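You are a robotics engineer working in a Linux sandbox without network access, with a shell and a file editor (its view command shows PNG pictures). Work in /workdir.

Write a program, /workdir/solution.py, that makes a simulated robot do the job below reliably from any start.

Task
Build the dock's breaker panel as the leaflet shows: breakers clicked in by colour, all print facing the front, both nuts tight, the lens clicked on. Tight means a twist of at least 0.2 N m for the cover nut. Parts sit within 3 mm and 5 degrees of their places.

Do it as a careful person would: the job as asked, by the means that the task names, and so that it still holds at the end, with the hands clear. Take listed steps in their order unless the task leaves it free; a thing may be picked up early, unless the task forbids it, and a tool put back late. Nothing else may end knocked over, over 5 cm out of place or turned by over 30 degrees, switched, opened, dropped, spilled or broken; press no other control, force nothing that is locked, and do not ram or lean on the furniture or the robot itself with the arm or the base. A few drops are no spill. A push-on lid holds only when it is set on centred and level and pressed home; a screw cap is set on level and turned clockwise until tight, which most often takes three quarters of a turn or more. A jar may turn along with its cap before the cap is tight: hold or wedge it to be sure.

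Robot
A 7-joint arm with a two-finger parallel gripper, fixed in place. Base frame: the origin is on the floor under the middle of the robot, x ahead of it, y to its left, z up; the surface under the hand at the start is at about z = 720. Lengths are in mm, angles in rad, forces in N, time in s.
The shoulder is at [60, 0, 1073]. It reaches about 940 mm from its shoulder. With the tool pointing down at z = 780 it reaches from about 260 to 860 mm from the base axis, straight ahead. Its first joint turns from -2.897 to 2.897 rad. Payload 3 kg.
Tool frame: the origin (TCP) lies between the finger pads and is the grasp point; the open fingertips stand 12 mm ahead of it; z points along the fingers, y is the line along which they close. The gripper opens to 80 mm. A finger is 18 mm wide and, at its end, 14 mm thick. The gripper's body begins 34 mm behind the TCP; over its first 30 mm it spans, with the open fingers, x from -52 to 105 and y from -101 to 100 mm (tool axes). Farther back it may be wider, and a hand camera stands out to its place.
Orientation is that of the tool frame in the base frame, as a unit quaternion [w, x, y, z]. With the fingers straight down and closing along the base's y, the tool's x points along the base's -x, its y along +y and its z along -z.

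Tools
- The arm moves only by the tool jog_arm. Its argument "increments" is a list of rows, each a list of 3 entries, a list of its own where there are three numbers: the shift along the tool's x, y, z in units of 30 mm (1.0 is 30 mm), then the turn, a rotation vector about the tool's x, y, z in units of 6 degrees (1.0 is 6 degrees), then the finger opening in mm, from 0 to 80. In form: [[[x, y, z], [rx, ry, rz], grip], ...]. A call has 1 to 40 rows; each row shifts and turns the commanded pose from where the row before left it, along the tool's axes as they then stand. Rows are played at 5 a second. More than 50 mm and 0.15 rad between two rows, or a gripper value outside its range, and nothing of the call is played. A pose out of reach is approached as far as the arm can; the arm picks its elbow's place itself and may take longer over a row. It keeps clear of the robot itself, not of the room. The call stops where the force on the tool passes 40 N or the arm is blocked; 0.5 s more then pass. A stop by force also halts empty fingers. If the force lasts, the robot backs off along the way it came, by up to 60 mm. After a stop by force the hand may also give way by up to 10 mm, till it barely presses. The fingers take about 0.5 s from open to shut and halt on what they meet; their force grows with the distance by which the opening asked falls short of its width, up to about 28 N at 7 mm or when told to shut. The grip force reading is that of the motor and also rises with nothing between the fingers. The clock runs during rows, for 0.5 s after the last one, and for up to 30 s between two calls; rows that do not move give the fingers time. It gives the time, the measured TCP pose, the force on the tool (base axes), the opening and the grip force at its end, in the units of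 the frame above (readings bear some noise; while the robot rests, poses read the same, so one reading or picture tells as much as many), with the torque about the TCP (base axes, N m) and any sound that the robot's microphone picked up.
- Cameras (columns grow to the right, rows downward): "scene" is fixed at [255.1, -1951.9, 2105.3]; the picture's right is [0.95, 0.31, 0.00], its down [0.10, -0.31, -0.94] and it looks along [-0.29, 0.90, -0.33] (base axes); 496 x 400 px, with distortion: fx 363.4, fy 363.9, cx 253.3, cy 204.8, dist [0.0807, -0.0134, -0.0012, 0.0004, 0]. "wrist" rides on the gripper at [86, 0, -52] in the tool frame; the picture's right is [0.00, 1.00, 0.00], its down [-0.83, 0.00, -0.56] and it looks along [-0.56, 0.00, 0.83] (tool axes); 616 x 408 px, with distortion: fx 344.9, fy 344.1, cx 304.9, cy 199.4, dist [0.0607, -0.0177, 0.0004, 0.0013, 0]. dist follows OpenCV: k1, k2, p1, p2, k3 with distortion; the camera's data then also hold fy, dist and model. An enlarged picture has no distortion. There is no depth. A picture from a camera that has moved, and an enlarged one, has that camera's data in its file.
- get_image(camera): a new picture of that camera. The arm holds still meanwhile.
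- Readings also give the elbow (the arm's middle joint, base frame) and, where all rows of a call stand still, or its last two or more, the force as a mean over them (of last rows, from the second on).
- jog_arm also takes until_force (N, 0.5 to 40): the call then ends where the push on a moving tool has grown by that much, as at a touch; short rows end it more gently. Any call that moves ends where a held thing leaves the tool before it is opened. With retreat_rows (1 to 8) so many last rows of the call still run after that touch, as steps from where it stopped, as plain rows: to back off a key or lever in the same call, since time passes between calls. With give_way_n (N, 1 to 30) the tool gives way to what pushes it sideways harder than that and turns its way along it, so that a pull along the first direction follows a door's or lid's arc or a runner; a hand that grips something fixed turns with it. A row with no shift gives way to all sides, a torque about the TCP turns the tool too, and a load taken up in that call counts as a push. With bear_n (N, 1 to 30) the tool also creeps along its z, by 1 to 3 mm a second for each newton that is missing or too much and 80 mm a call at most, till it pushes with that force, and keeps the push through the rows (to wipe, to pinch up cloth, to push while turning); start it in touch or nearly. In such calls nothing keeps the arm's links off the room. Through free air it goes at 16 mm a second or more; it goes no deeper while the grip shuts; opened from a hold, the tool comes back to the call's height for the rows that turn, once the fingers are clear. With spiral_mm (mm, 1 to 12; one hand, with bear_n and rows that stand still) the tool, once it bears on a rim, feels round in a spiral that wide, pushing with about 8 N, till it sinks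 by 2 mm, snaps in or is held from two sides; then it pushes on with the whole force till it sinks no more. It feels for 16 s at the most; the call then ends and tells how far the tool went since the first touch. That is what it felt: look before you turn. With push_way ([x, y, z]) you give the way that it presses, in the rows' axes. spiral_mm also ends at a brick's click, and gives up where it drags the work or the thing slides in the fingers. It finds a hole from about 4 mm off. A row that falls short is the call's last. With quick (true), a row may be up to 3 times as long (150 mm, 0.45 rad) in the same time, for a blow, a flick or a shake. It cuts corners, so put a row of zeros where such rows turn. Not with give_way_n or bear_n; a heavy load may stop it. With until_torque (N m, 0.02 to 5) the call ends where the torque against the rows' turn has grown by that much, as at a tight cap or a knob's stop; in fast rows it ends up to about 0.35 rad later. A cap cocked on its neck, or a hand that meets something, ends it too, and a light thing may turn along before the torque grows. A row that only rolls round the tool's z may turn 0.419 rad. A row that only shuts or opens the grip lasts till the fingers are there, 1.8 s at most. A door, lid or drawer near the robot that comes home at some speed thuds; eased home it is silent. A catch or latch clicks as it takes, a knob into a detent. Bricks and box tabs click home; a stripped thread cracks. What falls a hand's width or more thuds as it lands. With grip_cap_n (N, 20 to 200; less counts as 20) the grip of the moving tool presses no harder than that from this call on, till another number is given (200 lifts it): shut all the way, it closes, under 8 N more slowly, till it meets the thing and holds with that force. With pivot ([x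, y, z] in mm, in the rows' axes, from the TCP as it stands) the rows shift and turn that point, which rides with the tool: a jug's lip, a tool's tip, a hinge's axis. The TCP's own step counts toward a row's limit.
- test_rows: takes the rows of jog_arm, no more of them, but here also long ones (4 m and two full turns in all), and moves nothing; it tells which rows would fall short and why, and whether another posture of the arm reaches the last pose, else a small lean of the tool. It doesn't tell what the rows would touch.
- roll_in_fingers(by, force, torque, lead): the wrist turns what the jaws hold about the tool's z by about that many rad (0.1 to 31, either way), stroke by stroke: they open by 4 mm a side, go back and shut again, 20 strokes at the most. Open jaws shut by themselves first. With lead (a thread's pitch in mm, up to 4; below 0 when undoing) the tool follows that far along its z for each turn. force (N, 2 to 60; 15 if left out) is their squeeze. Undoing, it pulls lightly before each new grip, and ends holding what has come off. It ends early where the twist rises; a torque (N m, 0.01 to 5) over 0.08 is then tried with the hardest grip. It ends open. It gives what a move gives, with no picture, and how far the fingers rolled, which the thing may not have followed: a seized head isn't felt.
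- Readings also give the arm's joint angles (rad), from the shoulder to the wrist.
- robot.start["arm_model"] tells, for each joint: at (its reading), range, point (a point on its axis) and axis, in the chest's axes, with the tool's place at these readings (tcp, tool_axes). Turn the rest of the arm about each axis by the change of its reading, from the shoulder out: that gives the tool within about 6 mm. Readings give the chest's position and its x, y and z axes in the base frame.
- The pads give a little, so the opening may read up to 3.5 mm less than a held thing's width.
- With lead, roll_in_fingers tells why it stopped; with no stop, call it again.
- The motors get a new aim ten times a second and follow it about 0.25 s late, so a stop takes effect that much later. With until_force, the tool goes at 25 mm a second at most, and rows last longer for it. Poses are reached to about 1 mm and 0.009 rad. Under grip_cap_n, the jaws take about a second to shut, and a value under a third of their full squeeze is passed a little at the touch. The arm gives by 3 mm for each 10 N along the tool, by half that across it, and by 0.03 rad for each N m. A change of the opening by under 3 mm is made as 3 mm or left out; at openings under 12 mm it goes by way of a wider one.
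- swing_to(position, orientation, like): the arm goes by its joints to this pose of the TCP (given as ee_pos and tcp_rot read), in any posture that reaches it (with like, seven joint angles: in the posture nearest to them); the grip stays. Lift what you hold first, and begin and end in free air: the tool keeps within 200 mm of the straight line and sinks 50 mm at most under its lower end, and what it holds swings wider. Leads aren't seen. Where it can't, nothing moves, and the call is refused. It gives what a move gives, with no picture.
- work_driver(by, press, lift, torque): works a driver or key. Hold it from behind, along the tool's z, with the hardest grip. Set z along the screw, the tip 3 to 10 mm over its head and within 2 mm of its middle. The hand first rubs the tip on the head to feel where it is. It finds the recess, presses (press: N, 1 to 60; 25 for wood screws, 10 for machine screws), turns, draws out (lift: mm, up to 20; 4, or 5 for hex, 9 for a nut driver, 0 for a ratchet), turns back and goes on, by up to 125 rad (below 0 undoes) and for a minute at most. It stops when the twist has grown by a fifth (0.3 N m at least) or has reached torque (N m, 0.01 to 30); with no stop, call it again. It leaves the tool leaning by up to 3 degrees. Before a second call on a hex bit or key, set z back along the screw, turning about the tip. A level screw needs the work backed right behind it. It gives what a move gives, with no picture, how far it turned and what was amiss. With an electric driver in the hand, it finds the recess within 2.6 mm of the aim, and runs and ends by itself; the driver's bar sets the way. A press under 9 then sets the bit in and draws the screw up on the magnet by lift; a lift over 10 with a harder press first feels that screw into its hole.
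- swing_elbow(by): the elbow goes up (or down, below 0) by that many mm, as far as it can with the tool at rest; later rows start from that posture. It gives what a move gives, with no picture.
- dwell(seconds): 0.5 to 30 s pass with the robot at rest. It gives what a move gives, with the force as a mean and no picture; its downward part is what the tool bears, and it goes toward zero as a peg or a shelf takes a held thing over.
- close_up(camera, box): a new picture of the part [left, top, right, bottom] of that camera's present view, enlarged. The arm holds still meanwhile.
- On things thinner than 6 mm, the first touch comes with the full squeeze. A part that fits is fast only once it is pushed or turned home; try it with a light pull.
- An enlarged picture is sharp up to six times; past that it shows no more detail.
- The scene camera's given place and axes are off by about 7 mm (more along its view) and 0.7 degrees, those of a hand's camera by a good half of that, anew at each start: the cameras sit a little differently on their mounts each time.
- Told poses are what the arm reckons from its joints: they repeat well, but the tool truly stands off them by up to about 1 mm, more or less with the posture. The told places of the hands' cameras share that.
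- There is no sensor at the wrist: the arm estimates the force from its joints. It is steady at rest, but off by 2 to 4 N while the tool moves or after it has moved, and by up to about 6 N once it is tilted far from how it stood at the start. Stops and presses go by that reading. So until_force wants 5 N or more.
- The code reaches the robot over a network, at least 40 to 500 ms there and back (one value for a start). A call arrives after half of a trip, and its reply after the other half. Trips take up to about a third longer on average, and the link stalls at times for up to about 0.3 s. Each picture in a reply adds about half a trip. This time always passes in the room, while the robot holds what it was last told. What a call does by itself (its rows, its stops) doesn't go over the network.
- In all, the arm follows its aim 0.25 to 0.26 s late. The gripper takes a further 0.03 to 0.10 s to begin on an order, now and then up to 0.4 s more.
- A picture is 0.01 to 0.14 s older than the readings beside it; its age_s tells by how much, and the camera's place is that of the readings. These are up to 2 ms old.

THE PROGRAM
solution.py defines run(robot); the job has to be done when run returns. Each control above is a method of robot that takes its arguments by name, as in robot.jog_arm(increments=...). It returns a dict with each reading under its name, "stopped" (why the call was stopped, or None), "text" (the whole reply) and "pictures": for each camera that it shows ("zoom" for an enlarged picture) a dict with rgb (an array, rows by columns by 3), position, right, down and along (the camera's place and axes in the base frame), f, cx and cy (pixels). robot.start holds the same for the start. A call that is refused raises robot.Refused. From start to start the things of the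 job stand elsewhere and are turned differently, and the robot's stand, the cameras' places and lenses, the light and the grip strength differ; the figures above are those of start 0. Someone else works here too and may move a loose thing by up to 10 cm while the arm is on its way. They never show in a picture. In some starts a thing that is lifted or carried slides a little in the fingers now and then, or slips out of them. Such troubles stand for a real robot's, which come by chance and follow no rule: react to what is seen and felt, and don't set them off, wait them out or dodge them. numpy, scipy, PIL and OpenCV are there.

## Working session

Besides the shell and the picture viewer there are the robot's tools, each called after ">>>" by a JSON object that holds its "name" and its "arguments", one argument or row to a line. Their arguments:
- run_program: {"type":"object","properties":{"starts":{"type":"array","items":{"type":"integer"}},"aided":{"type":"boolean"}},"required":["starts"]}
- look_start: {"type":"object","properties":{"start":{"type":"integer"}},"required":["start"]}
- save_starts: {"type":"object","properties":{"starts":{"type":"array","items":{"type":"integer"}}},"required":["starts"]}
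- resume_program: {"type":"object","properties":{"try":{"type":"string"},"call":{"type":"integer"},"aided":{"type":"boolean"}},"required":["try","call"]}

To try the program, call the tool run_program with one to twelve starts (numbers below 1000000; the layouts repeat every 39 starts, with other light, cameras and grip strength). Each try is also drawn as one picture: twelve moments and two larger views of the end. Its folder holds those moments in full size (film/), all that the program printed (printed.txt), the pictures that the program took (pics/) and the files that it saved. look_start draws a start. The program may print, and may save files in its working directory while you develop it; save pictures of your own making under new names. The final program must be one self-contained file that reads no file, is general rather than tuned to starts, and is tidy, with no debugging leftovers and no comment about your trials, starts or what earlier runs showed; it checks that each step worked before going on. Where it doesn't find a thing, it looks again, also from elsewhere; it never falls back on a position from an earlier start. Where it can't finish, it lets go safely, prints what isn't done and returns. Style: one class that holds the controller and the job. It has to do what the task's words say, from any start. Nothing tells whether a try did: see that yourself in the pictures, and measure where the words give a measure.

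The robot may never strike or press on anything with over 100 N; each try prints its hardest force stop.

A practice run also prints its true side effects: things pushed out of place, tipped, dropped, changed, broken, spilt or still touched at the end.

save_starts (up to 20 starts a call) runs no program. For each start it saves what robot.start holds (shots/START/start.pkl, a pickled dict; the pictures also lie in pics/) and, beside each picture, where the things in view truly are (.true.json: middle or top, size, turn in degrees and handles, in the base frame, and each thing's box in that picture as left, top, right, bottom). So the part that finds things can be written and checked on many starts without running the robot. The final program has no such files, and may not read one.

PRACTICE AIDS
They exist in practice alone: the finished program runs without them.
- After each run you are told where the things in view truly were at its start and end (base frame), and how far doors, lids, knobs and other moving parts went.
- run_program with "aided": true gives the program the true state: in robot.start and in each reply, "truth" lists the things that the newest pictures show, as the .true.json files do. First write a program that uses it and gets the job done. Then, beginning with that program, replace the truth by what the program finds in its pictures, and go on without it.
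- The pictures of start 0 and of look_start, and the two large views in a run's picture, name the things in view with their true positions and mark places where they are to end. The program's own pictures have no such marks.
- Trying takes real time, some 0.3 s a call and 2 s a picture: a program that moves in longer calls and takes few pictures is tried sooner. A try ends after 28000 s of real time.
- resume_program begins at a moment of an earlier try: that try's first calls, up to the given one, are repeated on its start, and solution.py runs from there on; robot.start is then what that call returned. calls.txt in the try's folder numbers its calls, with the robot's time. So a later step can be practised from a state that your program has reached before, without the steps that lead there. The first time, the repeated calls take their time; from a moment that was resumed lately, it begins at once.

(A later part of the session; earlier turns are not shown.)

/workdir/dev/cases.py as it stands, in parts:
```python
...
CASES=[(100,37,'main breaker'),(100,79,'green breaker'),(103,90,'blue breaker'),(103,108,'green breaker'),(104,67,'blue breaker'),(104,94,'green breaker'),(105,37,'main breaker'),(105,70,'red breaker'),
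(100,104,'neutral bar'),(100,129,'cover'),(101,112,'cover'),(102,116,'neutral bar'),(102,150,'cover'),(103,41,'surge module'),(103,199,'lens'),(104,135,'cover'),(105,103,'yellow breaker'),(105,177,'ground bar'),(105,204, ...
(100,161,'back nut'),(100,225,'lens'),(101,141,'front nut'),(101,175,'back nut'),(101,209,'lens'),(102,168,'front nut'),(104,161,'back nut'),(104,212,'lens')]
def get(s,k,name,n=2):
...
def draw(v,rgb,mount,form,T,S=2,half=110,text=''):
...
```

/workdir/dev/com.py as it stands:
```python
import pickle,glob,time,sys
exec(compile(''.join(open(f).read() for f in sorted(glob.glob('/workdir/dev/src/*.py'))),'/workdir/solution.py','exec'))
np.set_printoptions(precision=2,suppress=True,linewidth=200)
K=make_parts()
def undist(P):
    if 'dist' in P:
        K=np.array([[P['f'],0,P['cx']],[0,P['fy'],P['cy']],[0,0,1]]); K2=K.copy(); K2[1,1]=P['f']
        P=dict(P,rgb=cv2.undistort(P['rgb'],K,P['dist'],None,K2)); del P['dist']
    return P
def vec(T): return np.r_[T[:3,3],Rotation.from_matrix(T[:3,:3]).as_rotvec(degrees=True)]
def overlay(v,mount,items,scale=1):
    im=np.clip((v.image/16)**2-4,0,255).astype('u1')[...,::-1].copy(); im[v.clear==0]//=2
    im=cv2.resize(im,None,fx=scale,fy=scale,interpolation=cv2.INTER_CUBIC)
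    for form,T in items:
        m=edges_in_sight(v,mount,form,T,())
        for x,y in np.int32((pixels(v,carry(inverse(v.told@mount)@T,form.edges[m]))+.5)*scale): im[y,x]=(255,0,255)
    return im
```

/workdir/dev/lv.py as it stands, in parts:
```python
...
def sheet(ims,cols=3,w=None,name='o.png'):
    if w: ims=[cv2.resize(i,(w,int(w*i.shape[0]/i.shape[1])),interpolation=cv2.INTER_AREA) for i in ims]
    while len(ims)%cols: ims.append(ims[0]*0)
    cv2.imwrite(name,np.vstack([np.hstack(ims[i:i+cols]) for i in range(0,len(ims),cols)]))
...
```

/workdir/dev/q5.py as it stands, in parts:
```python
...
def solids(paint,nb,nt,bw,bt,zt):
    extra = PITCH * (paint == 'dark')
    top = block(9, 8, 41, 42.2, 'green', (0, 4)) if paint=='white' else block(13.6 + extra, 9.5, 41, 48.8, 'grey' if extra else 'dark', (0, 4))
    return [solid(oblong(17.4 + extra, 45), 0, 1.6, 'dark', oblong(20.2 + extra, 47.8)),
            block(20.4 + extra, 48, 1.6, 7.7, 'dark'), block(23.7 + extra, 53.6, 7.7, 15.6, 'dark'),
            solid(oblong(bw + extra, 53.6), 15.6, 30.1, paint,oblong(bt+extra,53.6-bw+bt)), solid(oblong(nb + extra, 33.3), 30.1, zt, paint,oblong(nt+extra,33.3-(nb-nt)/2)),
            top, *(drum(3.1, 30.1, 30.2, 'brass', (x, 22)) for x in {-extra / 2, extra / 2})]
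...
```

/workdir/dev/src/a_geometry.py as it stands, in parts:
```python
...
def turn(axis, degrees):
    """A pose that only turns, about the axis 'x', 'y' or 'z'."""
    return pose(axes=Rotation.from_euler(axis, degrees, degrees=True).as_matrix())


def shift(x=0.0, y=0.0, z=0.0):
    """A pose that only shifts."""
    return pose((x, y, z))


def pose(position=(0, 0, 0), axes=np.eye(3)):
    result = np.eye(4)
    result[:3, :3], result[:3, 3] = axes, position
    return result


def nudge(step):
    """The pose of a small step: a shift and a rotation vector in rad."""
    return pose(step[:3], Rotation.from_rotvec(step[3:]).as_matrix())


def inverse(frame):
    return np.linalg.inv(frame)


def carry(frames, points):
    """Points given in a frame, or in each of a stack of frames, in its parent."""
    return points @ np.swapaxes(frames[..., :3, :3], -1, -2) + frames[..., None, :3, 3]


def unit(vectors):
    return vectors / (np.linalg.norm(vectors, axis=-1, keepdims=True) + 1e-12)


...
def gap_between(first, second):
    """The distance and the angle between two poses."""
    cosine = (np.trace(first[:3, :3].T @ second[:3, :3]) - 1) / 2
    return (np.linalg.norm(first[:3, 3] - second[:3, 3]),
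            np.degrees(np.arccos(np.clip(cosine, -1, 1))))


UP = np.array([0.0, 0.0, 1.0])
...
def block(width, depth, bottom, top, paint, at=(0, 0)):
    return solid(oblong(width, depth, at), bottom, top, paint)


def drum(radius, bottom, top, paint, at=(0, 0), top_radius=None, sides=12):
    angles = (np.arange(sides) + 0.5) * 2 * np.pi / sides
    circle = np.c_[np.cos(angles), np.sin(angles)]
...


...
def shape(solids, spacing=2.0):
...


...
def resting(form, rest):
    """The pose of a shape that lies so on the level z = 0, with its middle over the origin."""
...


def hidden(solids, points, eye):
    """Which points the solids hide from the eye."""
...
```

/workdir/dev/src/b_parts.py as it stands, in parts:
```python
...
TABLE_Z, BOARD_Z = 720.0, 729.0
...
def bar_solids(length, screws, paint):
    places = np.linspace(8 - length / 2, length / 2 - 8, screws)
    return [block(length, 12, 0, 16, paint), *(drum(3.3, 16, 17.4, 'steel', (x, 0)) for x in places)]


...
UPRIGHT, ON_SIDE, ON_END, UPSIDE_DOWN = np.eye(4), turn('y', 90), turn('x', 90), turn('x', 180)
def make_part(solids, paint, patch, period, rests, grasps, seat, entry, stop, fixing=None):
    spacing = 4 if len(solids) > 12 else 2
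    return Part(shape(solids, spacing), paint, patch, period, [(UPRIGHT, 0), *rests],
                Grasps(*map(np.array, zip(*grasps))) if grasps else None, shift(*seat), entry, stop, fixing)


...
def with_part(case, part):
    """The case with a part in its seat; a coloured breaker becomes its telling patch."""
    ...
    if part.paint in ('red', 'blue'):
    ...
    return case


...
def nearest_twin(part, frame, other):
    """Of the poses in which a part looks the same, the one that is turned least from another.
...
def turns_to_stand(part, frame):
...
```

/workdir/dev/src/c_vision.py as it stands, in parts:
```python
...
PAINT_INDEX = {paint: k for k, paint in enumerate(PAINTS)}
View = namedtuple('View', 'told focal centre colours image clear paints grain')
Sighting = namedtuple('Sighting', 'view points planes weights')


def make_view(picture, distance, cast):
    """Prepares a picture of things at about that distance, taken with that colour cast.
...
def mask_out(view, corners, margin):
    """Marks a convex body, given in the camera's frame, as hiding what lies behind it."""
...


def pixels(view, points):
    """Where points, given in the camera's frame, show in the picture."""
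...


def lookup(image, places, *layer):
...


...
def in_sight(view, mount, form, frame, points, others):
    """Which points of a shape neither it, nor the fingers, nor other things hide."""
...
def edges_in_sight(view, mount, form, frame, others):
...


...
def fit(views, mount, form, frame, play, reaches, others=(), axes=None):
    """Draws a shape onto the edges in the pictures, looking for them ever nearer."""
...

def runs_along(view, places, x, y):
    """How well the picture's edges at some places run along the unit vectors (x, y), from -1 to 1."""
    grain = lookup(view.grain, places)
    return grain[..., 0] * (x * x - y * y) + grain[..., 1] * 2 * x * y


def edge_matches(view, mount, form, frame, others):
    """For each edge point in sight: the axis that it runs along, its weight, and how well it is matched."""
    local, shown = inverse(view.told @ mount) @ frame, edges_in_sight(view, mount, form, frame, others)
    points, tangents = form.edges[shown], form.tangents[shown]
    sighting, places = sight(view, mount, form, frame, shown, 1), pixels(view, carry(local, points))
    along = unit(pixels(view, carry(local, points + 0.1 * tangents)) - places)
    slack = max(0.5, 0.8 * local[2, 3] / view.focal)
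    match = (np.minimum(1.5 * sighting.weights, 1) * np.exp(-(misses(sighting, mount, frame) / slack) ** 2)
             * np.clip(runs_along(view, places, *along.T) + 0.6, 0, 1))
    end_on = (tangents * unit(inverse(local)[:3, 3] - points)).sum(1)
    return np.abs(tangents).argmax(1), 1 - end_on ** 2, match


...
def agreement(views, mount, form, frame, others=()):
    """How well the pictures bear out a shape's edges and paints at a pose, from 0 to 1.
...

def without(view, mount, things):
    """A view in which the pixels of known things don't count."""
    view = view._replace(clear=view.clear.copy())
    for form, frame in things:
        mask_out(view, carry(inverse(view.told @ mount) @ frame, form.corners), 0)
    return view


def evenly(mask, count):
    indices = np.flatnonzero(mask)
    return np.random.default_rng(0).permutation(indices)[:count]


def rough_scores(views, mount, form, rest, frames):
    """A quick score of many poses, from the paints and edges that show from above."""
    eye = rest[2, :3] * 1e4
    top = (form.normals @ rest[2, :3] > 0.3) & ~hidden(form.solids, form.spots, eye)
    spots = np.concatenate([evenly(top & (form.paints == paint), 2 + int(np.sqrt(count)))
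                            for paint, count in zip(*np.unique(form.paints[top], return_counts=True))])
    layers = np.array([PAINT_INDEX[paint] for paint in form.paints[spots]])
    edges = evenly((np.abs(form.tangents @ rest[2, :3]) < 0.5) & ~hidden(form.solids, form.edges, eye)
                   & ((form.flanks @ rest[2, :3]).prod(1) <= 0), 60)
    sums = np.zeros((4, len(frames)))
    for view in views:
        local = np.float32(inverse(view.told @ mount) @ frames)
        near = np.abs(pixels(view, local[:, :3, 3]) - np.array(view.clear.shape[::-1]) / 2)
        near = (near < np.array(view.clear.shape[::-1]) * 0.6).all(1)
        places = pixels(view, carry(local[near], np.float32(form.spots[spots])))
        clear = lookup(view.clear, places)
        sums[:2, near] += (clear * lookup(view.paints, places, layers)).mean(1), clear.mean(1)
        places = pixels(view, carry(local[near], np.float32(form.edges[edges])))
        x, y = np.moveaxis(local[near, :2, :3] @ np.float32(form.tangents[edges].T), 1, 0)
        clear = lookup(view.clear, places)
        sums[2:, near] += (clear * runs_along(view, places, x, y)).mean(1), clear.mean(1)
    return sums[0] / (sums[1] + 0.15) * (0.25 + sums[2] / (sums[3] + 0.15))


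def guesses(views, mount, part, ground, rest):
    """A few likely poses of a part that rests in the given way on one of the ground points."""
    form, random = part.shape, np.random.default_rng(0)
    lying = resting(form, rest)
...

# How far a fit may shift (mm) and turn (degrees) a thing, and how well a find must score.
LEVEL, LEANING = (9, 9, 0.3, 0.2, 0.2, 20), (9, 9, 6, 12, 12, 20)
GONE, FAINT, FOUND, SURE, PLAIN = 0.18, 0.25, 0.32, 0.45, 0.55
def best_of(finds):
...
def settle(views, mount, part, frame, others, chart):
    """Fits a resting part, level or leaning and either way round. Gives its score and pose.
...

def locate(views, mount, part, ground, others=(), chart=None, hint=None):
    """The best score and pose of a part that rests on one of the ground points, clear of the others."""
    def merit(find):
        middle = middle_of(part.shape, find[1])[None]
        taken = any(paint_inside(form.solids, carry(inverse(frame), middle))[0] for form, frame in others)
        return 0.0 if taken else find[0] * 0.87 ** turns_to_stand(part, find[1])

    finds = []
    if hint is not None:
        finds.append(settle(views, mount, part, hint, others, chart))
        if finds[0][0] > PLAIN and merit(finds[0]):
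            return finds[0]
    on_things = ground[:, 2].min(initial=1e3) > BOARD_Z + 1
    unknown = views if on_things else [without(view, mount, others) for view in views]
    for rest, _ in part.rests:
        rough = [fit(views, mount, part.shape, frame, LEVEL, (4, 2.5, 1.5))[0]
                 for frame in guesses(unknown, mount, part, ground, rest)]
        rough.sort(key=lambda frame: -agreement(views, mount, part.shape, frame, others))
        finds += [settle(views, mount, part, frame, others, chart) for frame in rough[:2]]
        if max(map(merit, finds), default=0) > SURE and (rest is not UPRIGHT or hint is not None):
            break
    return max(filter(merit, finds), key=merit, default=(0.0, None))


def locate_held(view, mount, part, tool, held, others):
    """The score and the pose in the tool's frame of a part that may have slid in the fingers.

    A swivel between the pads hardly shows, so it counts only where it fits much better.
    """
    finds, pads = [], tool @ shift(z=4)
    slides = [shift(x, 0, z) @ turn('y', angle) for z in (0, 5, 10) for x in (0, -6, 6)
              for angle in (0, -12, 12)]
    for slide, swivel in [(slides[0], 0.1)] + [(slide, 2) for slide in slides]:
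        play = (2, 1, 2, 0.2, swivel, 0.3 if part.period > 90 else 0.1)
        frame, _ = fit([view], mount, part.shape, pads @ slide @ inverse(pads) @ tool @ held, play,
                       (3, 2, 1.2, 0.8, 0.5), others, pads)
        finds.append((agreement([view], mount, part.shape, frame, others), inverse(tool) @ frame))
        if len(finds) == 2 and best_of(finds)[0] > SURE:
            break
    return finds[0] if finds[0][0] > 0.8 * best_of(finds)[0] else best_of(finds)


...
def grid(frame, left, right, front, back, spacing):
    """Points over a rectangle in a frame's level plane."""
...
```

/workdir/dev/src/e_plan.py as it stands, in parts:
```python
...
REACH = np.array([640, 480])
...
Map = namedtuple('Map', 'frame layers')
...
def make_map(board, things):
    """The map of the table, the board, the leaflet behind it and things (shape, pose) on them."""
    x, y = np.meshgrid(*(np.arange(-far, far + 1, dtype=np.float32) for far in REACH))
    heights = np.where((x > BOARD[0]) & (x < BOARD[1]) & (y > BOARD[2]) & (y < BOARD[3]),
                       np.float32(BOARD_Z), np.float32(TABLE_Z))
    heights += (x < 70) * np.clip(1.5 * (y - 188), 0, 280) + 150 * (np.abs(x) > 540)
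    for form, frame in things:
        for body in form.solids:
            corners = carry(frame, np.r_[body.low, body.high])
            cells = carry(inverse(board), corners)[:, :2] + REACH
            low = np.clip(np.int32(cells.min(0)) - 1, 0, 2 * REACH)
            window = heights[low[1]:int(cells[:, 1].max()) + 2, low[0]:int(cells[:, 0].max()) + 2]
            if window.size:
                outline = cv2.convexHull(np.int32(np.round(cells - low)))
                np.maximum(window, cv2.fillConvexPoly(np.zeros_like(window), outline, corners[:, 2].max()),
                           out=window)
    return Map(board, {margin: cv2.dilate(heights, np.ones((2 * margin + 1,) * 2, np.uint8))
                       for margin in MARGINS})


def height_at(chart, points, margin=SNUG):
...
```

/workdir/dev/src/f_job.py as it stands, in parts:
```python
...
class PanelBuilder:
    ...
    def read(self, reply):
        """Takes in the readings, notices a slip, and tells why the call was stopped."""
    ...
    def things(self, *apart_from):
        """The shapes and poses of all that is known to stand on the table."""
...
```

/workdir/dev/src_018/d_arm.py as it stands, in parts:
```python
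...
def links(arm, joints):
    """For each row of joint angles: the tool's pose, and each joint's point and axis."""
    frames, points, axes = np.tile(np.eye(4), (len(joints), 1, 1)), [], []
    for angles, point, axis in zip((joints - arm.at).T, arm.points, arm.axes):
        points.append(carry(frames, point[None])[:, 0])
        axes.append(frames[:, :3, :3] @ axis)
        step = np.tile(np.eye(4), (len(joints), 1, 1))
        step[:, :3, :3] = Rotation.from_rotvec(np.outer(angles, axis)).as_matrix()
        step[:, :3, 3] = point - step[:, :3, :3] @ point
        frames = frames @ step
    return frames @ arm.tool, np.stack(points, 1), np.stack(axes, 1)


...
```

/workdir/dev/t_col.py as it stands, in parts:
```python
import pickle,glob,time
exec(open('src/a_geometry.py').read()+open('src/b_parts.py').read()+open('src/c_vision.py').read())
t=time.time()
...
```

```bash
cd /workdir/dev; cat > pv.py <<'E'
from cases import *
ims=[]
for i in eval(sys.argv[1]):
    s,k,name=CASES[i]; views,d,others,P,rgbs=get(s,k,name)
    for v,r in zip(views,rgbs):
        ims+=[r[...,::-1].copy(), cv2.cvtColor(np.uint8(255*v.paints[...,PAINT_INDEX[K[name].paint]]),cv2.COLOR_GRAY2BGR)]
sheet(ims,4,500)
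E
python pv.py "[5,6,11,18,13]"
```

```text
(no output)
```

View /workdir/dev/o.png

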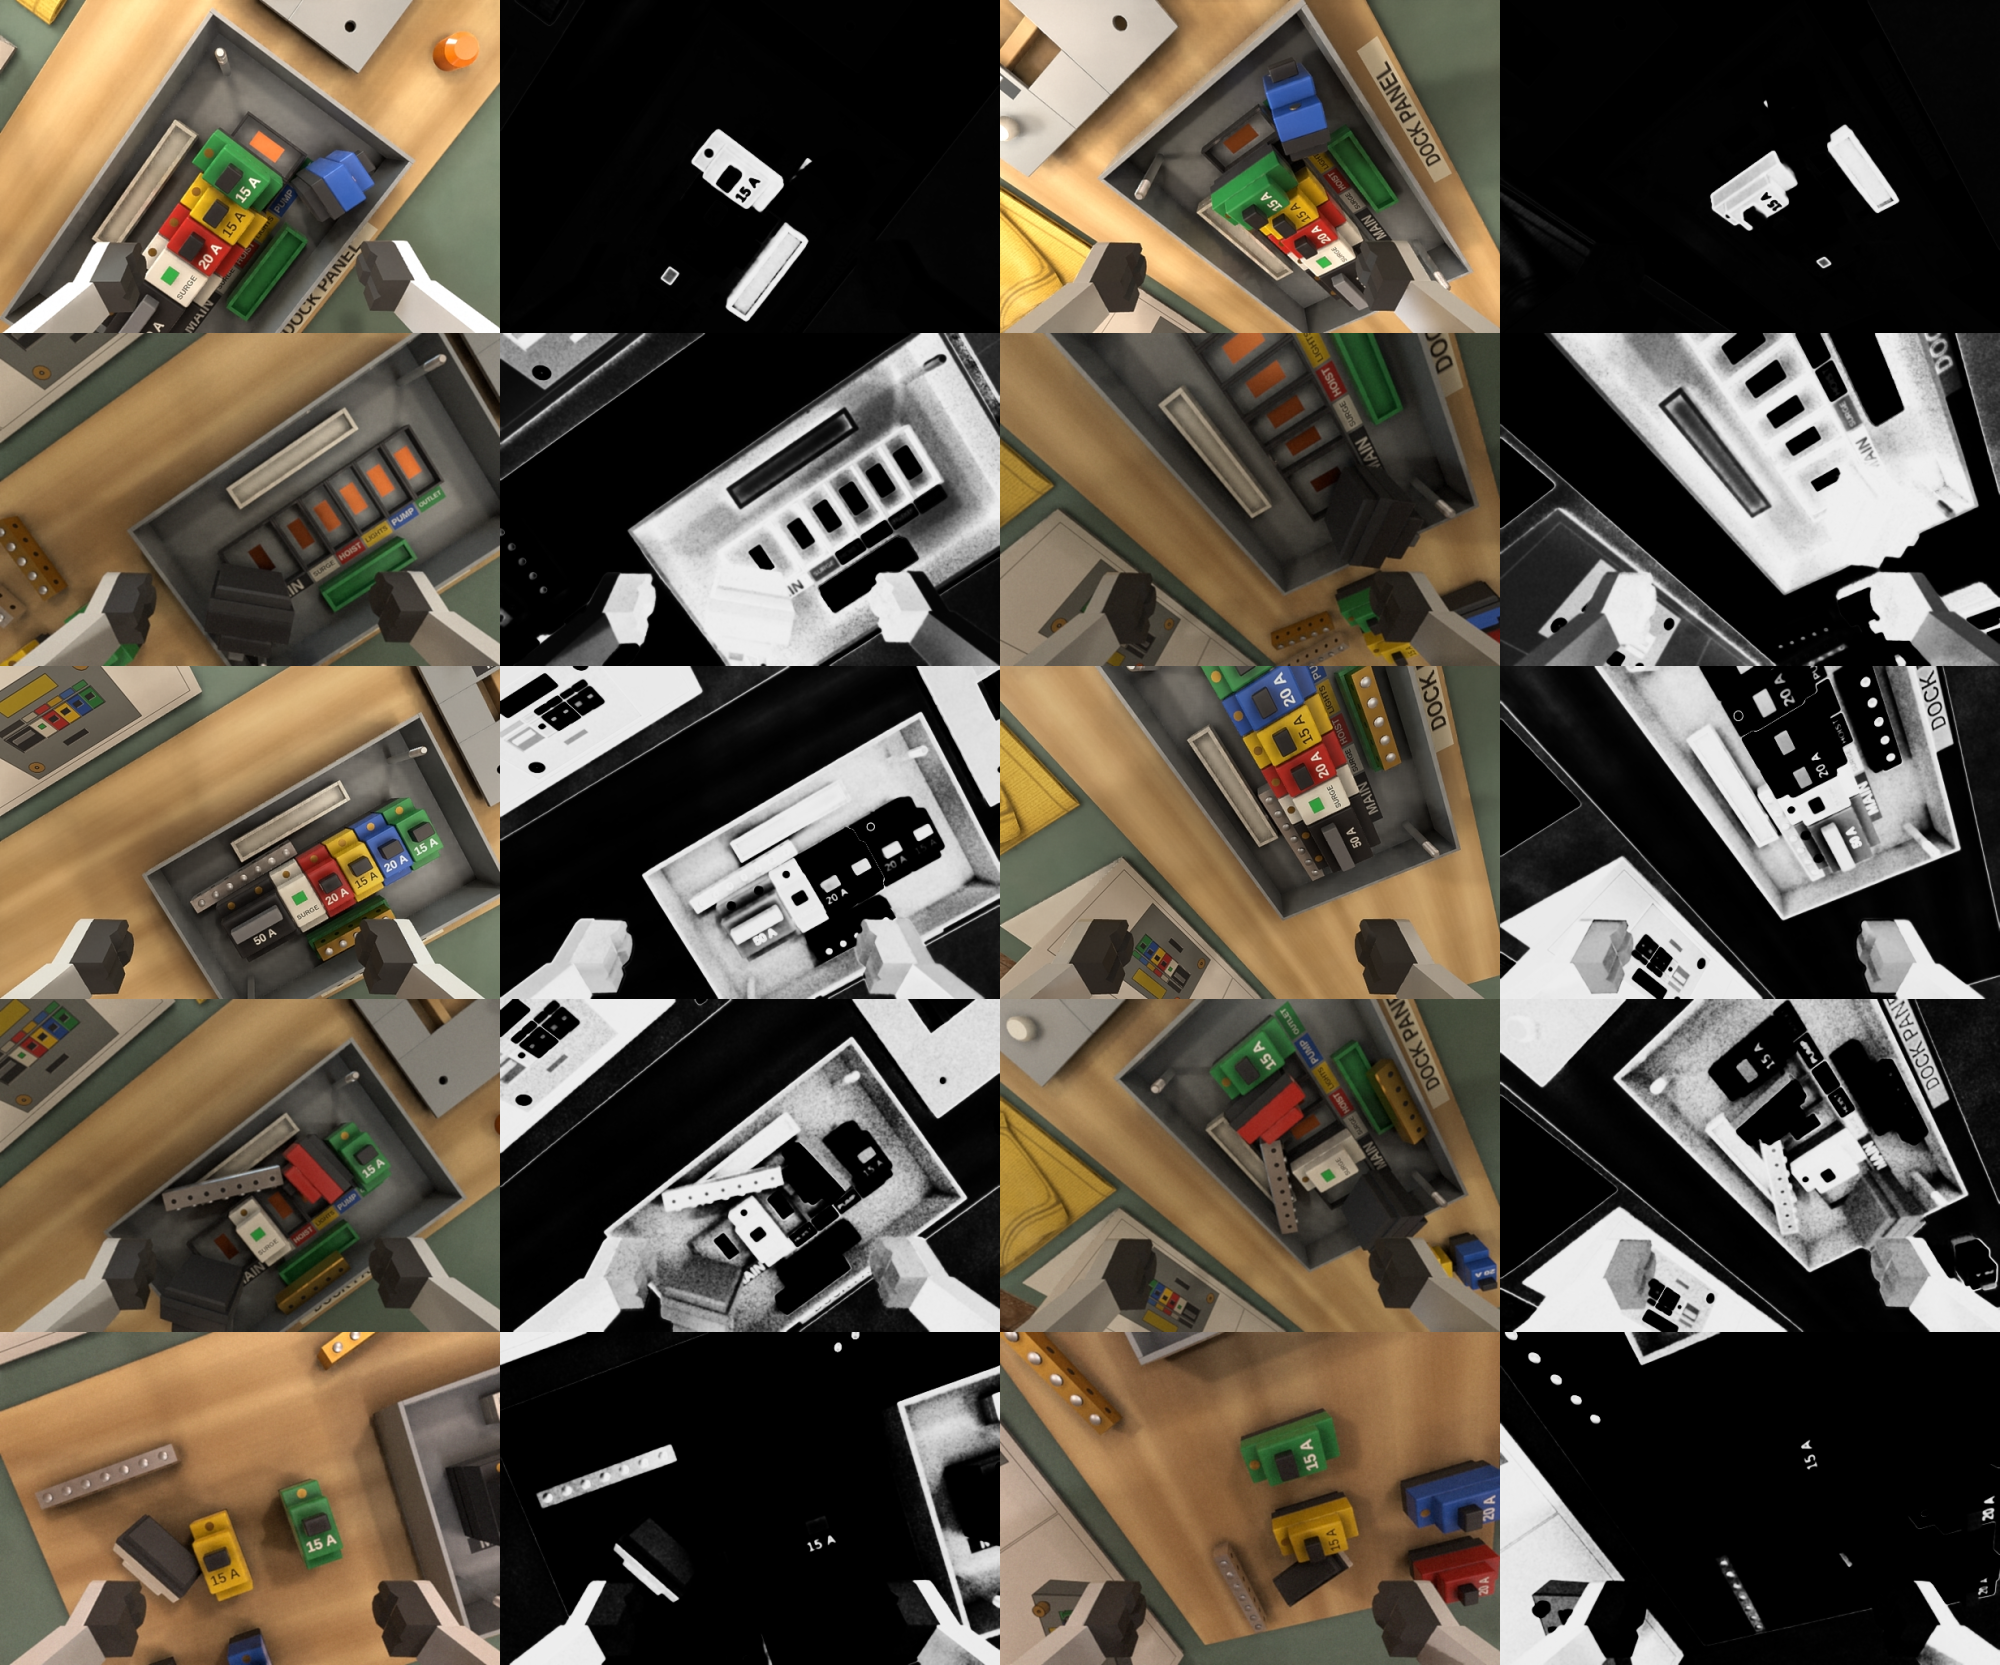

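```bash
cd /workdir/dev; rm -rf src_023; cp -r src src_023; cat t_plan.py; sed -n 1,45p ../runs/023_start102/log.txt | cut -c1-150
```

```text
exec(open('com.py').read())
import json
NM={'panel cover':'cover','lamp lens':'lens','double breaker':'main breaker'}
NOM={'front nut':(280,-68),'back nut':(350,-68),'lens':(210,-68),'neutral bar':(-315,100)}
rng=np.random.default_rng(0)
for s in eval(sys.argv[1]):
    t0=time.time()
    st=pickle.load(open(f'../shots/{s}/start.pkl','rb')); arm=make_arm(st)
    L={(t['name'],tuple(t['centre'])):t for f in glob.glob(f'../shots/{s}/**/*.true.json',recursive=True) for t in (lambda j:j if isinstance(j,list) else j.get('things',j.get('truth')))(json.load(open(f)))}.values()
    c=[t for t in L if t['name']=='panel cover'][0]; F=shift(*c['centre'][:2],729)@turn('z',c['yaw'])@shift(-280,-60)
    P={}
    for t in L:
        n=NM.get(t['name'],t['name'])
        if n=='cover nut': n='back nut' if 'front nut' in P else 'front nut'
        if n not in K: continue
        R=turn('z',t['yaw'])@turn('y',t['tilt']*rng.choice([-1,1]))
        T=shift(*t['centre'])@R; T=shift(*(t['centre']-middle_of(K[n].shape,T)))@T
        if t['tilt'] in(0,90): T[2,3]+=t['foot_top_z'][0]-carry(T,K[n].shape.corners)[:,2].min()
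        P[n]=T
    for n in NOM:
        if n not in P: P[n]=F@shift(*NOM[n])
    P['case']=F; out=[]
    for n in list(K)[1:]:
        for k in range(5):
            things=[(K[m].shape,P[m]) for m in P if m!=n]
            mv=plan(arm,F,things,F,K[n],P[n])
            if mv is None: pickle.dump(dict(P=P,n=n,F=F,s=s),open(f'/tmp/p_{s}_{n[:3]}.pkl','wb')); out.append(n+' FAIL %d r%.0f'%(k,np.hypot(P[n][0,3]-60,P[n][1,3]))); H=make_map(F,[(K[m].shape,P[m]) for m in P]).layers[0]; im=cv2.applyColorMap(np.uint8(np.clip((H-720)*4,0,255)),cv2.COLORMAP_JET); b=np.int32(carry(inverse(F),np.array([[60,0,0],middle_of(K[n].shape,P[n])]))[:,:2]+REACH); cv2.line(im,tuple(b[0]),tuple(b[1]),(255,255,255),1); cv2.imwrite(f'/tmp/f_{s}_{n[:3]}.png',im[720:250:-1,200:620]); P[n]=F@K[n].seat; break
            a,b=P[n]@mv.pick,mv.goal@mv.hold
            if not mv.seating: out.append(f"{n[:3]}:w{mv.width:.0f} {tilt_of(a):.0f}{'^v'[int(a[2,0]<0)]}>{tilt_of(b):.0f}{'^v'[int(b[2,0]<0)]}")
            elif tilt_of(a)>1 or mv.width>60: out.append(f"{n[:3]}:S w{mv.width:.0f} {tilt_of(a):.0f}")
            P[n]=mv.goal
            if mv.seating: break
    print(s,', '.join(out),round(time.time()-t0,1),flush=True)
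find_case t=0 cpu=2
  v1 locate case 0.61 (535.3 477.0 729.5 y-44.8 t0.4) 
  v10 locate case 0.67 (0.3 -1.6 0.4 y-0.2 t0.2) 
  v10 locate case 0.70 (-0.8 0.4 0.5 y-0.3 t0.3) 
  v10 locate case 0.73 (-2.3 -0.4 0.2 y-0.2 t0.6) 
  v10 locate case 0.70 (-1.6 -2.1 0.6 y-0.2 t0.6) 
  v10 locate case 0.70 (-1.7 -1.5 1.0 y-0.3 t0.6) 
  v10 locate case 0.66 (-1.4 -0.6 0.3 y-0.2 t0.6) 
  v10 locate case 0.69 (-1.8 -1.5 0.5 y-0.3 t0.8) 
  v10 locate case 0.68 (-1.9 -0.5 0.3 y-0.3 t0.4) 
  v10 locate case 0.00 None 
  calibrate 8 [ 2.11  0.89  1.11  0.2  -0.19 -0.09] [534.08 477.05 729.06] -45.03633017726315 cast [ 0.03 -0.06  0.  ]
v10 locate cover 0.71 (280.1 60.2 9.9 y-0.0 t0.2) 
v10 locate main breaker 0.58 (-334.7 24.9 0.8 y-0.1 t0.1) 
v10 locate surge module 0.55 (-195.0 -68.3 0.5 y0.2 t0.7) 
v10 locate red breaker 0.59 (-334.7 -67.9 0.6 y-0.4 t0.2) 
v10 locate yellow breaker 0.58 (-231.7 33.2 13.1 y143.6 t90.1) 
v10 locate blue breaker 0.59 (-264.8 -68.1 0.1 y-0.1 t0.6) 
v10 locate green breaker 0.57 (-194.9 25.0 0.6 y-0.2 t0.1) 
v10 locate front nut 0.58 (280.0 -68.0 -0.1 y45.2 t0.1) 
v10 locate back nut 0.58 (350.1 -68.0 -0.3 y75.4 t0.1) 
v10 locate lens 0.54 (209.6 -67.9 1.0 y89.8 t0.2) 
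v10 locate ground bar 0.59 (-16.0 125.0 0.6 y174.8 t0.7) 
v10 locate neutral bar 0.60 (-338.9 85.0 0.8 y167.6 t0.3) 
FAKE case moved
install main breaker t=41 cpu=41
  search cover t=41 cpu=41
    inspect cover  (280.1 60.2 9.9 y-0.0 t0.2) t=41 cpu=41
      v12 locate cover 0.76 (280.0 60.0 9.9 y-0.0 t0.0) moved 0.3 0
      v12 !!! doubt case 0.11
      -> inspect True
  search main breaker t=77 cpu=42
    inspect main breaker  (-334.7 24.9 0.8 y-0.1 t0.1) t=77 cpu=42
      v14 locate main breaker 0.58 (-334.5 24.7 0.3 y-0.1 t0.2) moved 0.6 0
      -> inspect True
  search surge module t=84 cpu=43
    inspect surge module  (-195.0 -68.3 0.5 y0.2 t0.7) t=84 cpu=43
      v16 locate surge module 0.54 (-193.9 -68.2 1.9 y0.4 t0.9) moved 1.8 0
      -> inspect True
  search red breaker t=91 cpu=45
    inspect red breaker  (-334.7 -67.9 0.6 y-0.4 t0.2) t=91 cpu=45
      v18 locate red breaker 0.57 (-334.4 -67.9 0.7 y0.1 t0.2) moved 0.3 0
      -> inspect True
  search yellow breaker t=99 cpu=46
    inspect yellow breaker  (-231.7 33.2 13.1 y143.6 t90.1) t=99 cpu=46
```

```bash
cd /workdir/dev; python - <<'E'
s=open('src/c_vision.py').read()
a=s.index("def without(view"); b=s.index("# How far a fit may shift")
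s=s[:a]+'''def without(view, mount, things):
    """A view in which the pixels of known things don't count."""
    view = view._replace(clear=view.clear.copy())
    for form, frame in things:
        mask_out(view, carry(inverse(view.told @ mount) @ frame, form.corners), 0)
    return view


def unexplained(view, mount, things):
    """A view in which the edges of known things don't count, and their paints count less."""
    paints, unknown = view.paints.copy(), np.ones_like(view.clear)
    for k, (form, frame) in enumerate(things):
        local, others = inverse(view.told @ mount) @ frame, things[:k] + things[k + 1:]
        shown = in_sight(view, mount, form, frame, form.spots, others)
        for paint in set(form.paints):
            known = np.zeros_like(unknown)
            for place in np.int32(pixels(view, carry(local, form.spots[shown & (form.paints == paint)]))):
                cv2.circle(known, place.tolist(), int(4.5 * view.focal / max(local[2, 3], 100)), 1, -1)
            for similar in {paint, 'steel'} if paint in ('white', 'grey') else {paint}:
                paints[known > 0, PAINT_INDEX[similar]] *= 0.5
        strokes = form.edges[:, None] + form.tangents[:, None] * [[-2], [2]]
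        shown = edges_in_sight(view, mount, form, frame, others)
        cv2.polylines(unknown, np.int32(pixels(view, carry(local, strokes[shown]))), False, 0, 5)
    return view._replace(paints=paints, grain=view.grain * unknown[..., None])


def evenly(mask, count):
    indices = np.flatnonzero(mask)
    return np.random.default_rng(0).permutation(indices)[:count]


def aspect(form, side):
    """Some of the spots and edge points of a shape that show from a side."""
    shown = (form.normals @ side > 0.3) & ~hidden(form.solids, form.spots, 1e4 * side)
    spots = np.concatenate([evenly(shown & (form.paints == paint), 2 + int(np.sqrt(count)))
                            for paint, count in zip(*np.unique(form.paints[shown], return_counts=True))])
    edges = evenly((np.abs(form.tangents @ side) < 0.8) & ((form.flanks @ side).prod(1) <= 0)
                   & ~hidden(form.solids, form.edges, 1e4 * side), 60)
    return Aspect(side, np.float32(form.spots[spots]), [PAINT_INDEX[paint] for paint in form.paints[spots]],
                  np.float32(form.edges[edges]), np.float32(form.tangents[edges]))


def rough_scores(views, mount, aspects, frames):
    """A quick score of many poses, from the paints and edges of the aspect that faces each view."""
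    sums = np.zeros((4, len(frames)))
    for view in views:
        local, size = np.float32(inverse(view.told @ mount) @ frames), np.array(view.clear.shape[::-1])
        near = (np.abs(pixels(view, local[:, :3, 3]) / size - 0.5) < 0.6).all(1)
        facing = (local[:, None, :3, 3] @ local[:, :3, :3])[:, 0] @ np.array([one.side for one in aspects]).T
        facing = np.where(near, facing.argmin(1), -1)
        for k, one in enumerate(aspects):
            some = np.flatnonzero(facing == k)
            places = pixels(view, carry(local[some], one.spots))
            clear = lookup(view.clear, places)
            sums[:2, some] += (clear * lookup(view.paints, places, one.layers)).mean(1), clear.mean(1)
            places = pixels(view, carry(local[some], one.edges))
            along = unit(pixels(view, carry(local[some], one.edges + one.tangents)) - places)
            clear = lookup(view.clear, places)
            sums[2:, some] += (clear * runs_along(view, places, along)).mean(1), clear.mean(1)
    return sums[0] / (sums[1] + 0.4) * (0.25 + sums[2] / (sums[3] + 0.4))


def likeness_at(views, mount, paint, points):
    """How much the views make it seem that a paint is at each point."""
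    sums = np.zeros((2, len(points)))
    for view in views:
        places = pixels(view, carry(inverse(view.told @ mount), points))
        likeness = cv2.blur(np.ascontiguousarray(view.paints[..., PAINT_INDEX[paint]]), (5, 5))
        sums += lookup(view.clear, places) * np.array([lookup(likeness, places), np.ones(len(points))])
    return sums[0] / (sums[1] + 0.3)


def swarm(part, frames, rate, level, size):
    """Lets a swarm of poses drift toward better rates. Gives the best few that differ.

    The poses are those of the part's patch. A level swarm only shifts and turns in the plane.
    """
    random, origin = np.random.default_rng(0), shift(*-np.array(part.patch))
    radius = np.linalg.norm(part.shape.corners - part.patch, axis=1).mean()
    play = np.r_[0.7, 0.7, 0.7 * (not level), np.array([not level, not level, 1]) / radius]
    for spread in (3, 2, 1.2, 0.7, 0) if level else (4, 3, 2.5, 2, 1.5, 1, 0.7, 0):
        frames = frames[np.argsort(-rate(frames @ origin))[:20 * size]]
        kinds = np.c_[frames[:, :3, 3] // 25, np.round(frames[:, :3, 0]), np.round(frames[:, :3, 2])]
        firsts = np.zeros(len(frames), bool)
        for _ in range(4):
            firsts[np.unique(np.c_[kinds, firsts], axis=0, return_index=True)[1]] = True
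        frames = frames[firsts][:size]
        if spread:
            moved = np.repeat(frames, 20, 0)
            steps = nudge(random.normal(size=(len(moved), 6)) * play * spread)
            frames = np.r_[frames, pose(moved[:, :3, 3] + steps[:, :3, 3], (steps @ moved)[:, :3, :3])]
    found = []
    for frame in frames @ origin:
        gaps = [gap_between(frame, nearest_twin(part, other, frame)) for other in found]
        if len(found) < 10 and all(far > 8 or turned > 20 for far, turned in gaps) \\
                and sum(far < 60 for far, _ in gaps) < (3 if level else 10):
            found.append(frame)
    return found


def rests_on(views, mount, part, ground, rest):
    """A few likely poses of a part that rests in the given way on one of the ground points."""
    lying, aspects = resting(part.shape, rest) @ shift(*part.patch), [aspect(part.shape, rest[2, :3])]
    points = ground + lying[2, 3] * UP
    likeness = likeness_at(views, mount, part.paint, points)
    points = points[evenly(likeness > max(0.12, 0.4 * likeness.max(initial=0)), 500)]
    if not len(points):
        return []
    step = min(15.0, 800 / np.ptp(part.shape.corners[:, :2], axis=0).max())
    yaws = np.array([turn('z', yaw) @ rest for yaw in np.arange(0, part.period if rest is UPRIGHT else 360, step)])
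    frames = pose(points[:, None], yaws[:, :3, :3]).reshape(-1, 4, 4)
    return swarm(part, frames, lambda frames: rough_scores(views, mount, aspects, frames), True, 150)


def tumbles_over(views, mount, part, ground, chart):
    """A few likely poses of a part that lies anyhow over the ground points."""
    random, aspects = np.random.default_rng(0), [aspect(part.shape, side) for side in SIDES]
    points = np.concatenate([ground + height * UP for height in range(4, 75, 5)])
    points = points[points[:, 2] < height_at(chart, points, WIDE) + 35]
    odds = likeness_at(views, mount, part.paint, points) ** 4 + 1e-9
    turns = Rotation.random(200000, random_state=0).as_matrix()
    turns = turns[turns[:, 2, 2] > (-1 if len(part.rests) > 1 else 0.9)]
    frames = pose(random.choice(points, 200000, p=odds / odds.sum()), random.choice(turns, 200000))
    return swarm(part, frames, lambda frames: rough_scores(views, mount, aspects, frames)
                 * bearable(chart, part.shape, frames), False, 1000)


def bearable(chart, form, frames):
    """How well poses agree with the map, from 0 to 1: things neither sink into others nor float."""
    some = evenly(np.ones(len(form.spots)), 60)
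    points = carry(np.float32(frames), np.float32(form.spots[some] - 1.5 * form.normals[some]))
    sunk = (points[..., 2] < height_at(chart, points)).mean(-1)
    afloat = (points[..., 2] - height_at(chart, points, ROOMY)).min(-1)
    return np.exp(-3 * np.maximum(sunk - 0.05, 0) - np.maximum(afloat - 12, 0) / 15)


'''+s[b:]
s=s.replace("""Sighting = namedtuple('Sighting', 'view points planes weights')
""","""Sighting = namedtuple('Sighting', 'view points planes weights')
Aspect = namedtuple('Aspect', 'side spots layers edges tangents')
SIDES = unit(np.array([way for way in np.ndindex(5, 5, 5) if {0, 4} & set(way)]) - 2.0)
""")
s=s.replace('''def runs_along(view, places, x, y):
    """How well the picture's edges at some places run along the unit vectors (x, y), from -1 to 1."""
    grain = lookup(view.grain, places)
''','''def runs_along(view, places, along):
    """How well the picture's edges at some places run along some unit vectors, from -1 to 1."""
    grain, x, y = lookup(view.grain, places), along[..., 0], along[..., 1]
''').replace("runs_along(view, places, *along.T)","runs_along(view, places, along)")
a=s.index("def locate(views"); b=s.index("def locate_held")
s=s[:a]+'''def locate(views, mount, part, ground, others=(), chart=None, hint=None, anyhow=False):
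    """The best score and pose of a part that rests on the ground points, or lies anyhow over them."""
    def weighed(frame):
        score, frame = settle(views, mount, part, frame, others, chart)
        return score * (bearable(chart, part.shape, frame) if chart else 1), frame

    def merit(find):
        return find[0] * 0.87 ** turns_to_stand(part, find[1])

    def best_few(frames, play):
        frames = [fit(views, mount, part.shape, frame, play, (4, 2.5, 1.5), others)[0] for frame in frames]
        frames.sort(key=lambda frame: -agreement(views, mount, part.shape, frame, others)
                    * (bearable(chart, part.shape, frame) if chart else 1))
        return [weighed(frame) for frame in frames[:2]]

    finds = [] if hint is None else [weighed(hint)]
    if best_of(finds)[0] > PLAIN:
        return finds[0]
    if anyhow:
        unknown = [unexplained(view, mount, others) for view in views]
        return best_of(finds + best_few(tumbles_over(unknown, mount, part, ground, chart), LEANING))
    unknown = [without(view, mount, others) for view in views]
    for rest, _ in part.rests:
        finds += best_few(rests_on(unknown, mount, part, ground, rest), LEVEL)
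        if max(map(merit, finds), default=0) > SURE and (rest is not UPRIGHT or hint is not None):
            break
    return max(finds, key=merit, default=(0.0, None))


'''+s[b:]
open('src/c_vision.py','w').write(s)

s=open('src/a_geometry.py').read()
s=s.replace('''    result = np.eye(4)
    result[:3, :3], result[:3, 3] = axes, position
    return result
''','''    """A pose, or a stack of them, from positions and turning matrices."""
    result = np.tile(np.eye(4), (*np.broadcast_shapes(np.shape(position)[:-1], axes.shape[:-2]), 1, 1))
    result[..., :3, :3], result[..., :3, 3] = axes, position
    return result
''').replace("pose(step[:3], Rotation.from_rotvec(step[3:]).as_matrix())","pose(step[..., :3], Rotation.from_rotvec(step[..., 3:]).as_matrix())")
open('src/a_geometry.py','w').write(s)

s=open('src/d_arm.py').read()
s=s.replace('''        step = np.tile(np.eye(4), (len(joints), 1, 1))
        step[:, :3, :3] = Rotation.from_rotvec(np.outer(angles, axis)).as_matrix()
        step[:, :3, 3] = point - step[:, :3, :3] @ point
        frames = frames @ step
''','''        turns = Rotation.from_rotvec(np.outer(angles, axis)).as_matrix()
        frames = frames @ pose(point - turns @ point, turns)
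''')
open('src/d_arm.py','w').write(s)

s=open('src/b_parts.py').read()
s=s.replace('''    return [block(length, 12, 0, 16, paint), *(drum(3.3, 16, 17.4, 'steel', (x, 0)) for x in places)]
''','''    return [block(length, 12, 0, 16, paint), *(drum(3.3, 16, 17.4, 'steel', (x, 0)) for x in places),
            *(block(3.4, 12.2, 6.3, 9.7, 'dark', (x, 0)) for x in places)]
''').replace("spacing = 4 if len(solids) > 12 else 2","spacing = 4 if np.ptp(solids[0].low) > 150 else 2")
open('src/b_parts.py','w').write(s)

s=open('src/e_plan.py').read()
a=s.index("    for form, frame in things:\n        for body"); b=s.index("    return Map(board")
s=s[:a]+'''    for form, frame in things:
        local = shift(z=BOARD_Z) @ inverse(board) @ frame
        for body in form.solids:
            corners = carry(local, np.r_[body.low, body.high])
            cells = np.int32(np.round(corners[:, :2] + REACH))
            low, high = np.clip([cells.min(0), cells.max(0) + 1], 0, 2 * REACH)
            window, top = np.s_[low[1]:high[1], low[0]:high[0]], corners[:, 2].max()
            for a, b, c, d in (body.planes * (1, 1, 1, -1)) @ inverse(local):
                if c > 0.3:
                    top = np.minimum(top, -(a * x[window] + b * y[window] + d) / c)
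            if (high > low).all():
                inside = cv2.fillConvexPoly(np.zeros_like(x[window]), cv2.convexHull(np.int32(cells - low)), 1)
                heights[window] = np.maximum(heights[window], inside * top)
'''+s[b:]
open('src/e_plan.py','w').write(s)
E
cat > tum.py <<'E'
from cases import *
ims=[]
for i in eval(sys.argv[1]):
    s,k,name=CASES[i]; views,d,others,P,rgbs=get(s,k,name); part=K[name]; t0=time.time()
    if i in (5,18,17,14): 
        c=K['case']
        for n in {5:['main breaker','surge module','red breaker','yellow breaker'],17:['surge module','green breaker'],18:['surge module','green breaker'],14:['main breaker','red breaker','yellow breaker','ground bar']}[i]: c=with_part(c,K[n])
        others=[(c.shape,T) if len(f.solids)>30 and T is d['places']['case'] else (f,T) for f,T in others]
    chart=make_map(d['board'],others)
    g=grid(shift(*P[:2]),-130,130,-130,130,3); g[:,2]=height_at(chart,g)
    A,F=locate(views,d['mount'],part,g,others,chart,None,True)
    print(i,s,k,name,'%.2f'%A,'%.2f'%bearable(chart,part.shape,F),vec(inverse(d['board'])@F),'%.0f s'%(time.time()-t0),flush=True)
    pickle.dump((F,others,d['board'],d['places']['case']),open(f'/tmp/tum{i}.pkl','wb'))
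    ims+=[draw(v,r,d['mount'],part.shape,F,text=f'{i} {name} {A:.2f}',half=80) for v,r in zip(views,rgbs)]
sheet(ims,6,name=sys.argv[2] if len(sys.argv)>2 else 'o.png')
E
export OMP_NUM_THREADS=1; (python tum.py "[0,1,2,5,6,8,11,13,14]" o.png > a.txt 2>&1 &  python tum.py "[17,18,3,4,7,9,10,12,15,16,19]" o2.png > b.txt 2>&1; wait); cat a.txt b.txt
```

```text
0 100 37 main breaker 0.57 1.00 [-83.61  -1.65  12.54   0.54   0.15  30.64] 11 s
1 100 79 green breaker 0.59 1.00 [ 11.95  32.16  42.17 -86.53   4.03  -3.59] 10 s
2 103 90 blue breaker 0.47 1.00 [-24.11  19.67  34.98 -68.1   -2.38   6.32] 10 s
5 104 94 green breaker 0.61 1.00 [ 57.44   9.66  12.88   3.27 -11.85  -1.65] 10 s
6 105 37 main breaker 0.60 1.00 [-71.79   2.06  37.02  36.17 -84.4   35.18] 11 s
8 100 104 neutral bar 0.57 1.00 [144.63   2.88  35.73 -95.11  47.29 -14.58] 11 s
11 102 116 neutral bar 0.38 1.00 [-110.54  187.32   26.81 -151.77    0.24   -3.02] 12 s
13 103 41 surge module 0.31 1.00 [-224.99  182.13   27.25  -17.7    49.67  -55.95] 9 s
14 103 199 lens 0.66 1.00 [ 62.59  48.04  11.8  -47.55   9.85 -84.61] 12 s
17 105 177 ground bar 0.37 0.86 [-19.02 -67.72  33.95  -0.49 175.02 -22.86] 10 s
18 105 204 neutral bar 0.32 1.00 [  -4.59  194.17   24.96    4.4  -175.01  -18.4 ] 11 s
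3 103 108 green breaker 0.66 1.00 [ 62.85 -45.95  23.32  -1.42  64.24 -63.23] 10 s
4 104 67 blue breaker 0.53 1.00 [ 61.89 -35.94  31.84  80.4   52.33  50.29] 10 s
7 105 70 red breaker 0.59 1.00 [  35.88   29.14   49.91   18.35 -150.28   50.9 ] 10 s
9 100 129 cover 0.72 1.00 [209.72  61.9   28.33  -0.05  13.4    0.71] 13 s
10 101 112 cover 0.68 1.00 [25.26 14.82 52.3   6.28  2.35  0.8 ] 14 s
12 102 150 cover 0.67 1.00 [85.94 38.66 54.26 -0.42 -0.1   0.09] 13 s
15 104 135 cover 0.65 1.00 [157.34  50.62  33.16   0.05  15.79  -1.3 ] 15 s
16 105 103 yellow breaker 0.69 1.00 [-207.65   -0.71   40.07   74.5  -104.1     7.67] 11 s
19 105 253 cover 0.72 1.00 [138.74  42.25  37.73  -1.01  16.4   -6.84] 14 s
```

```bash
cd /workdir/dev; python - <<'E'
import cv2,numpy as np
a=cv2.imread('o.png');b=cv2.imread('o2.png');cv2.imwrite('o.png',np.vstack([a,b[:300]]))
E
```

```text
(no output)
```

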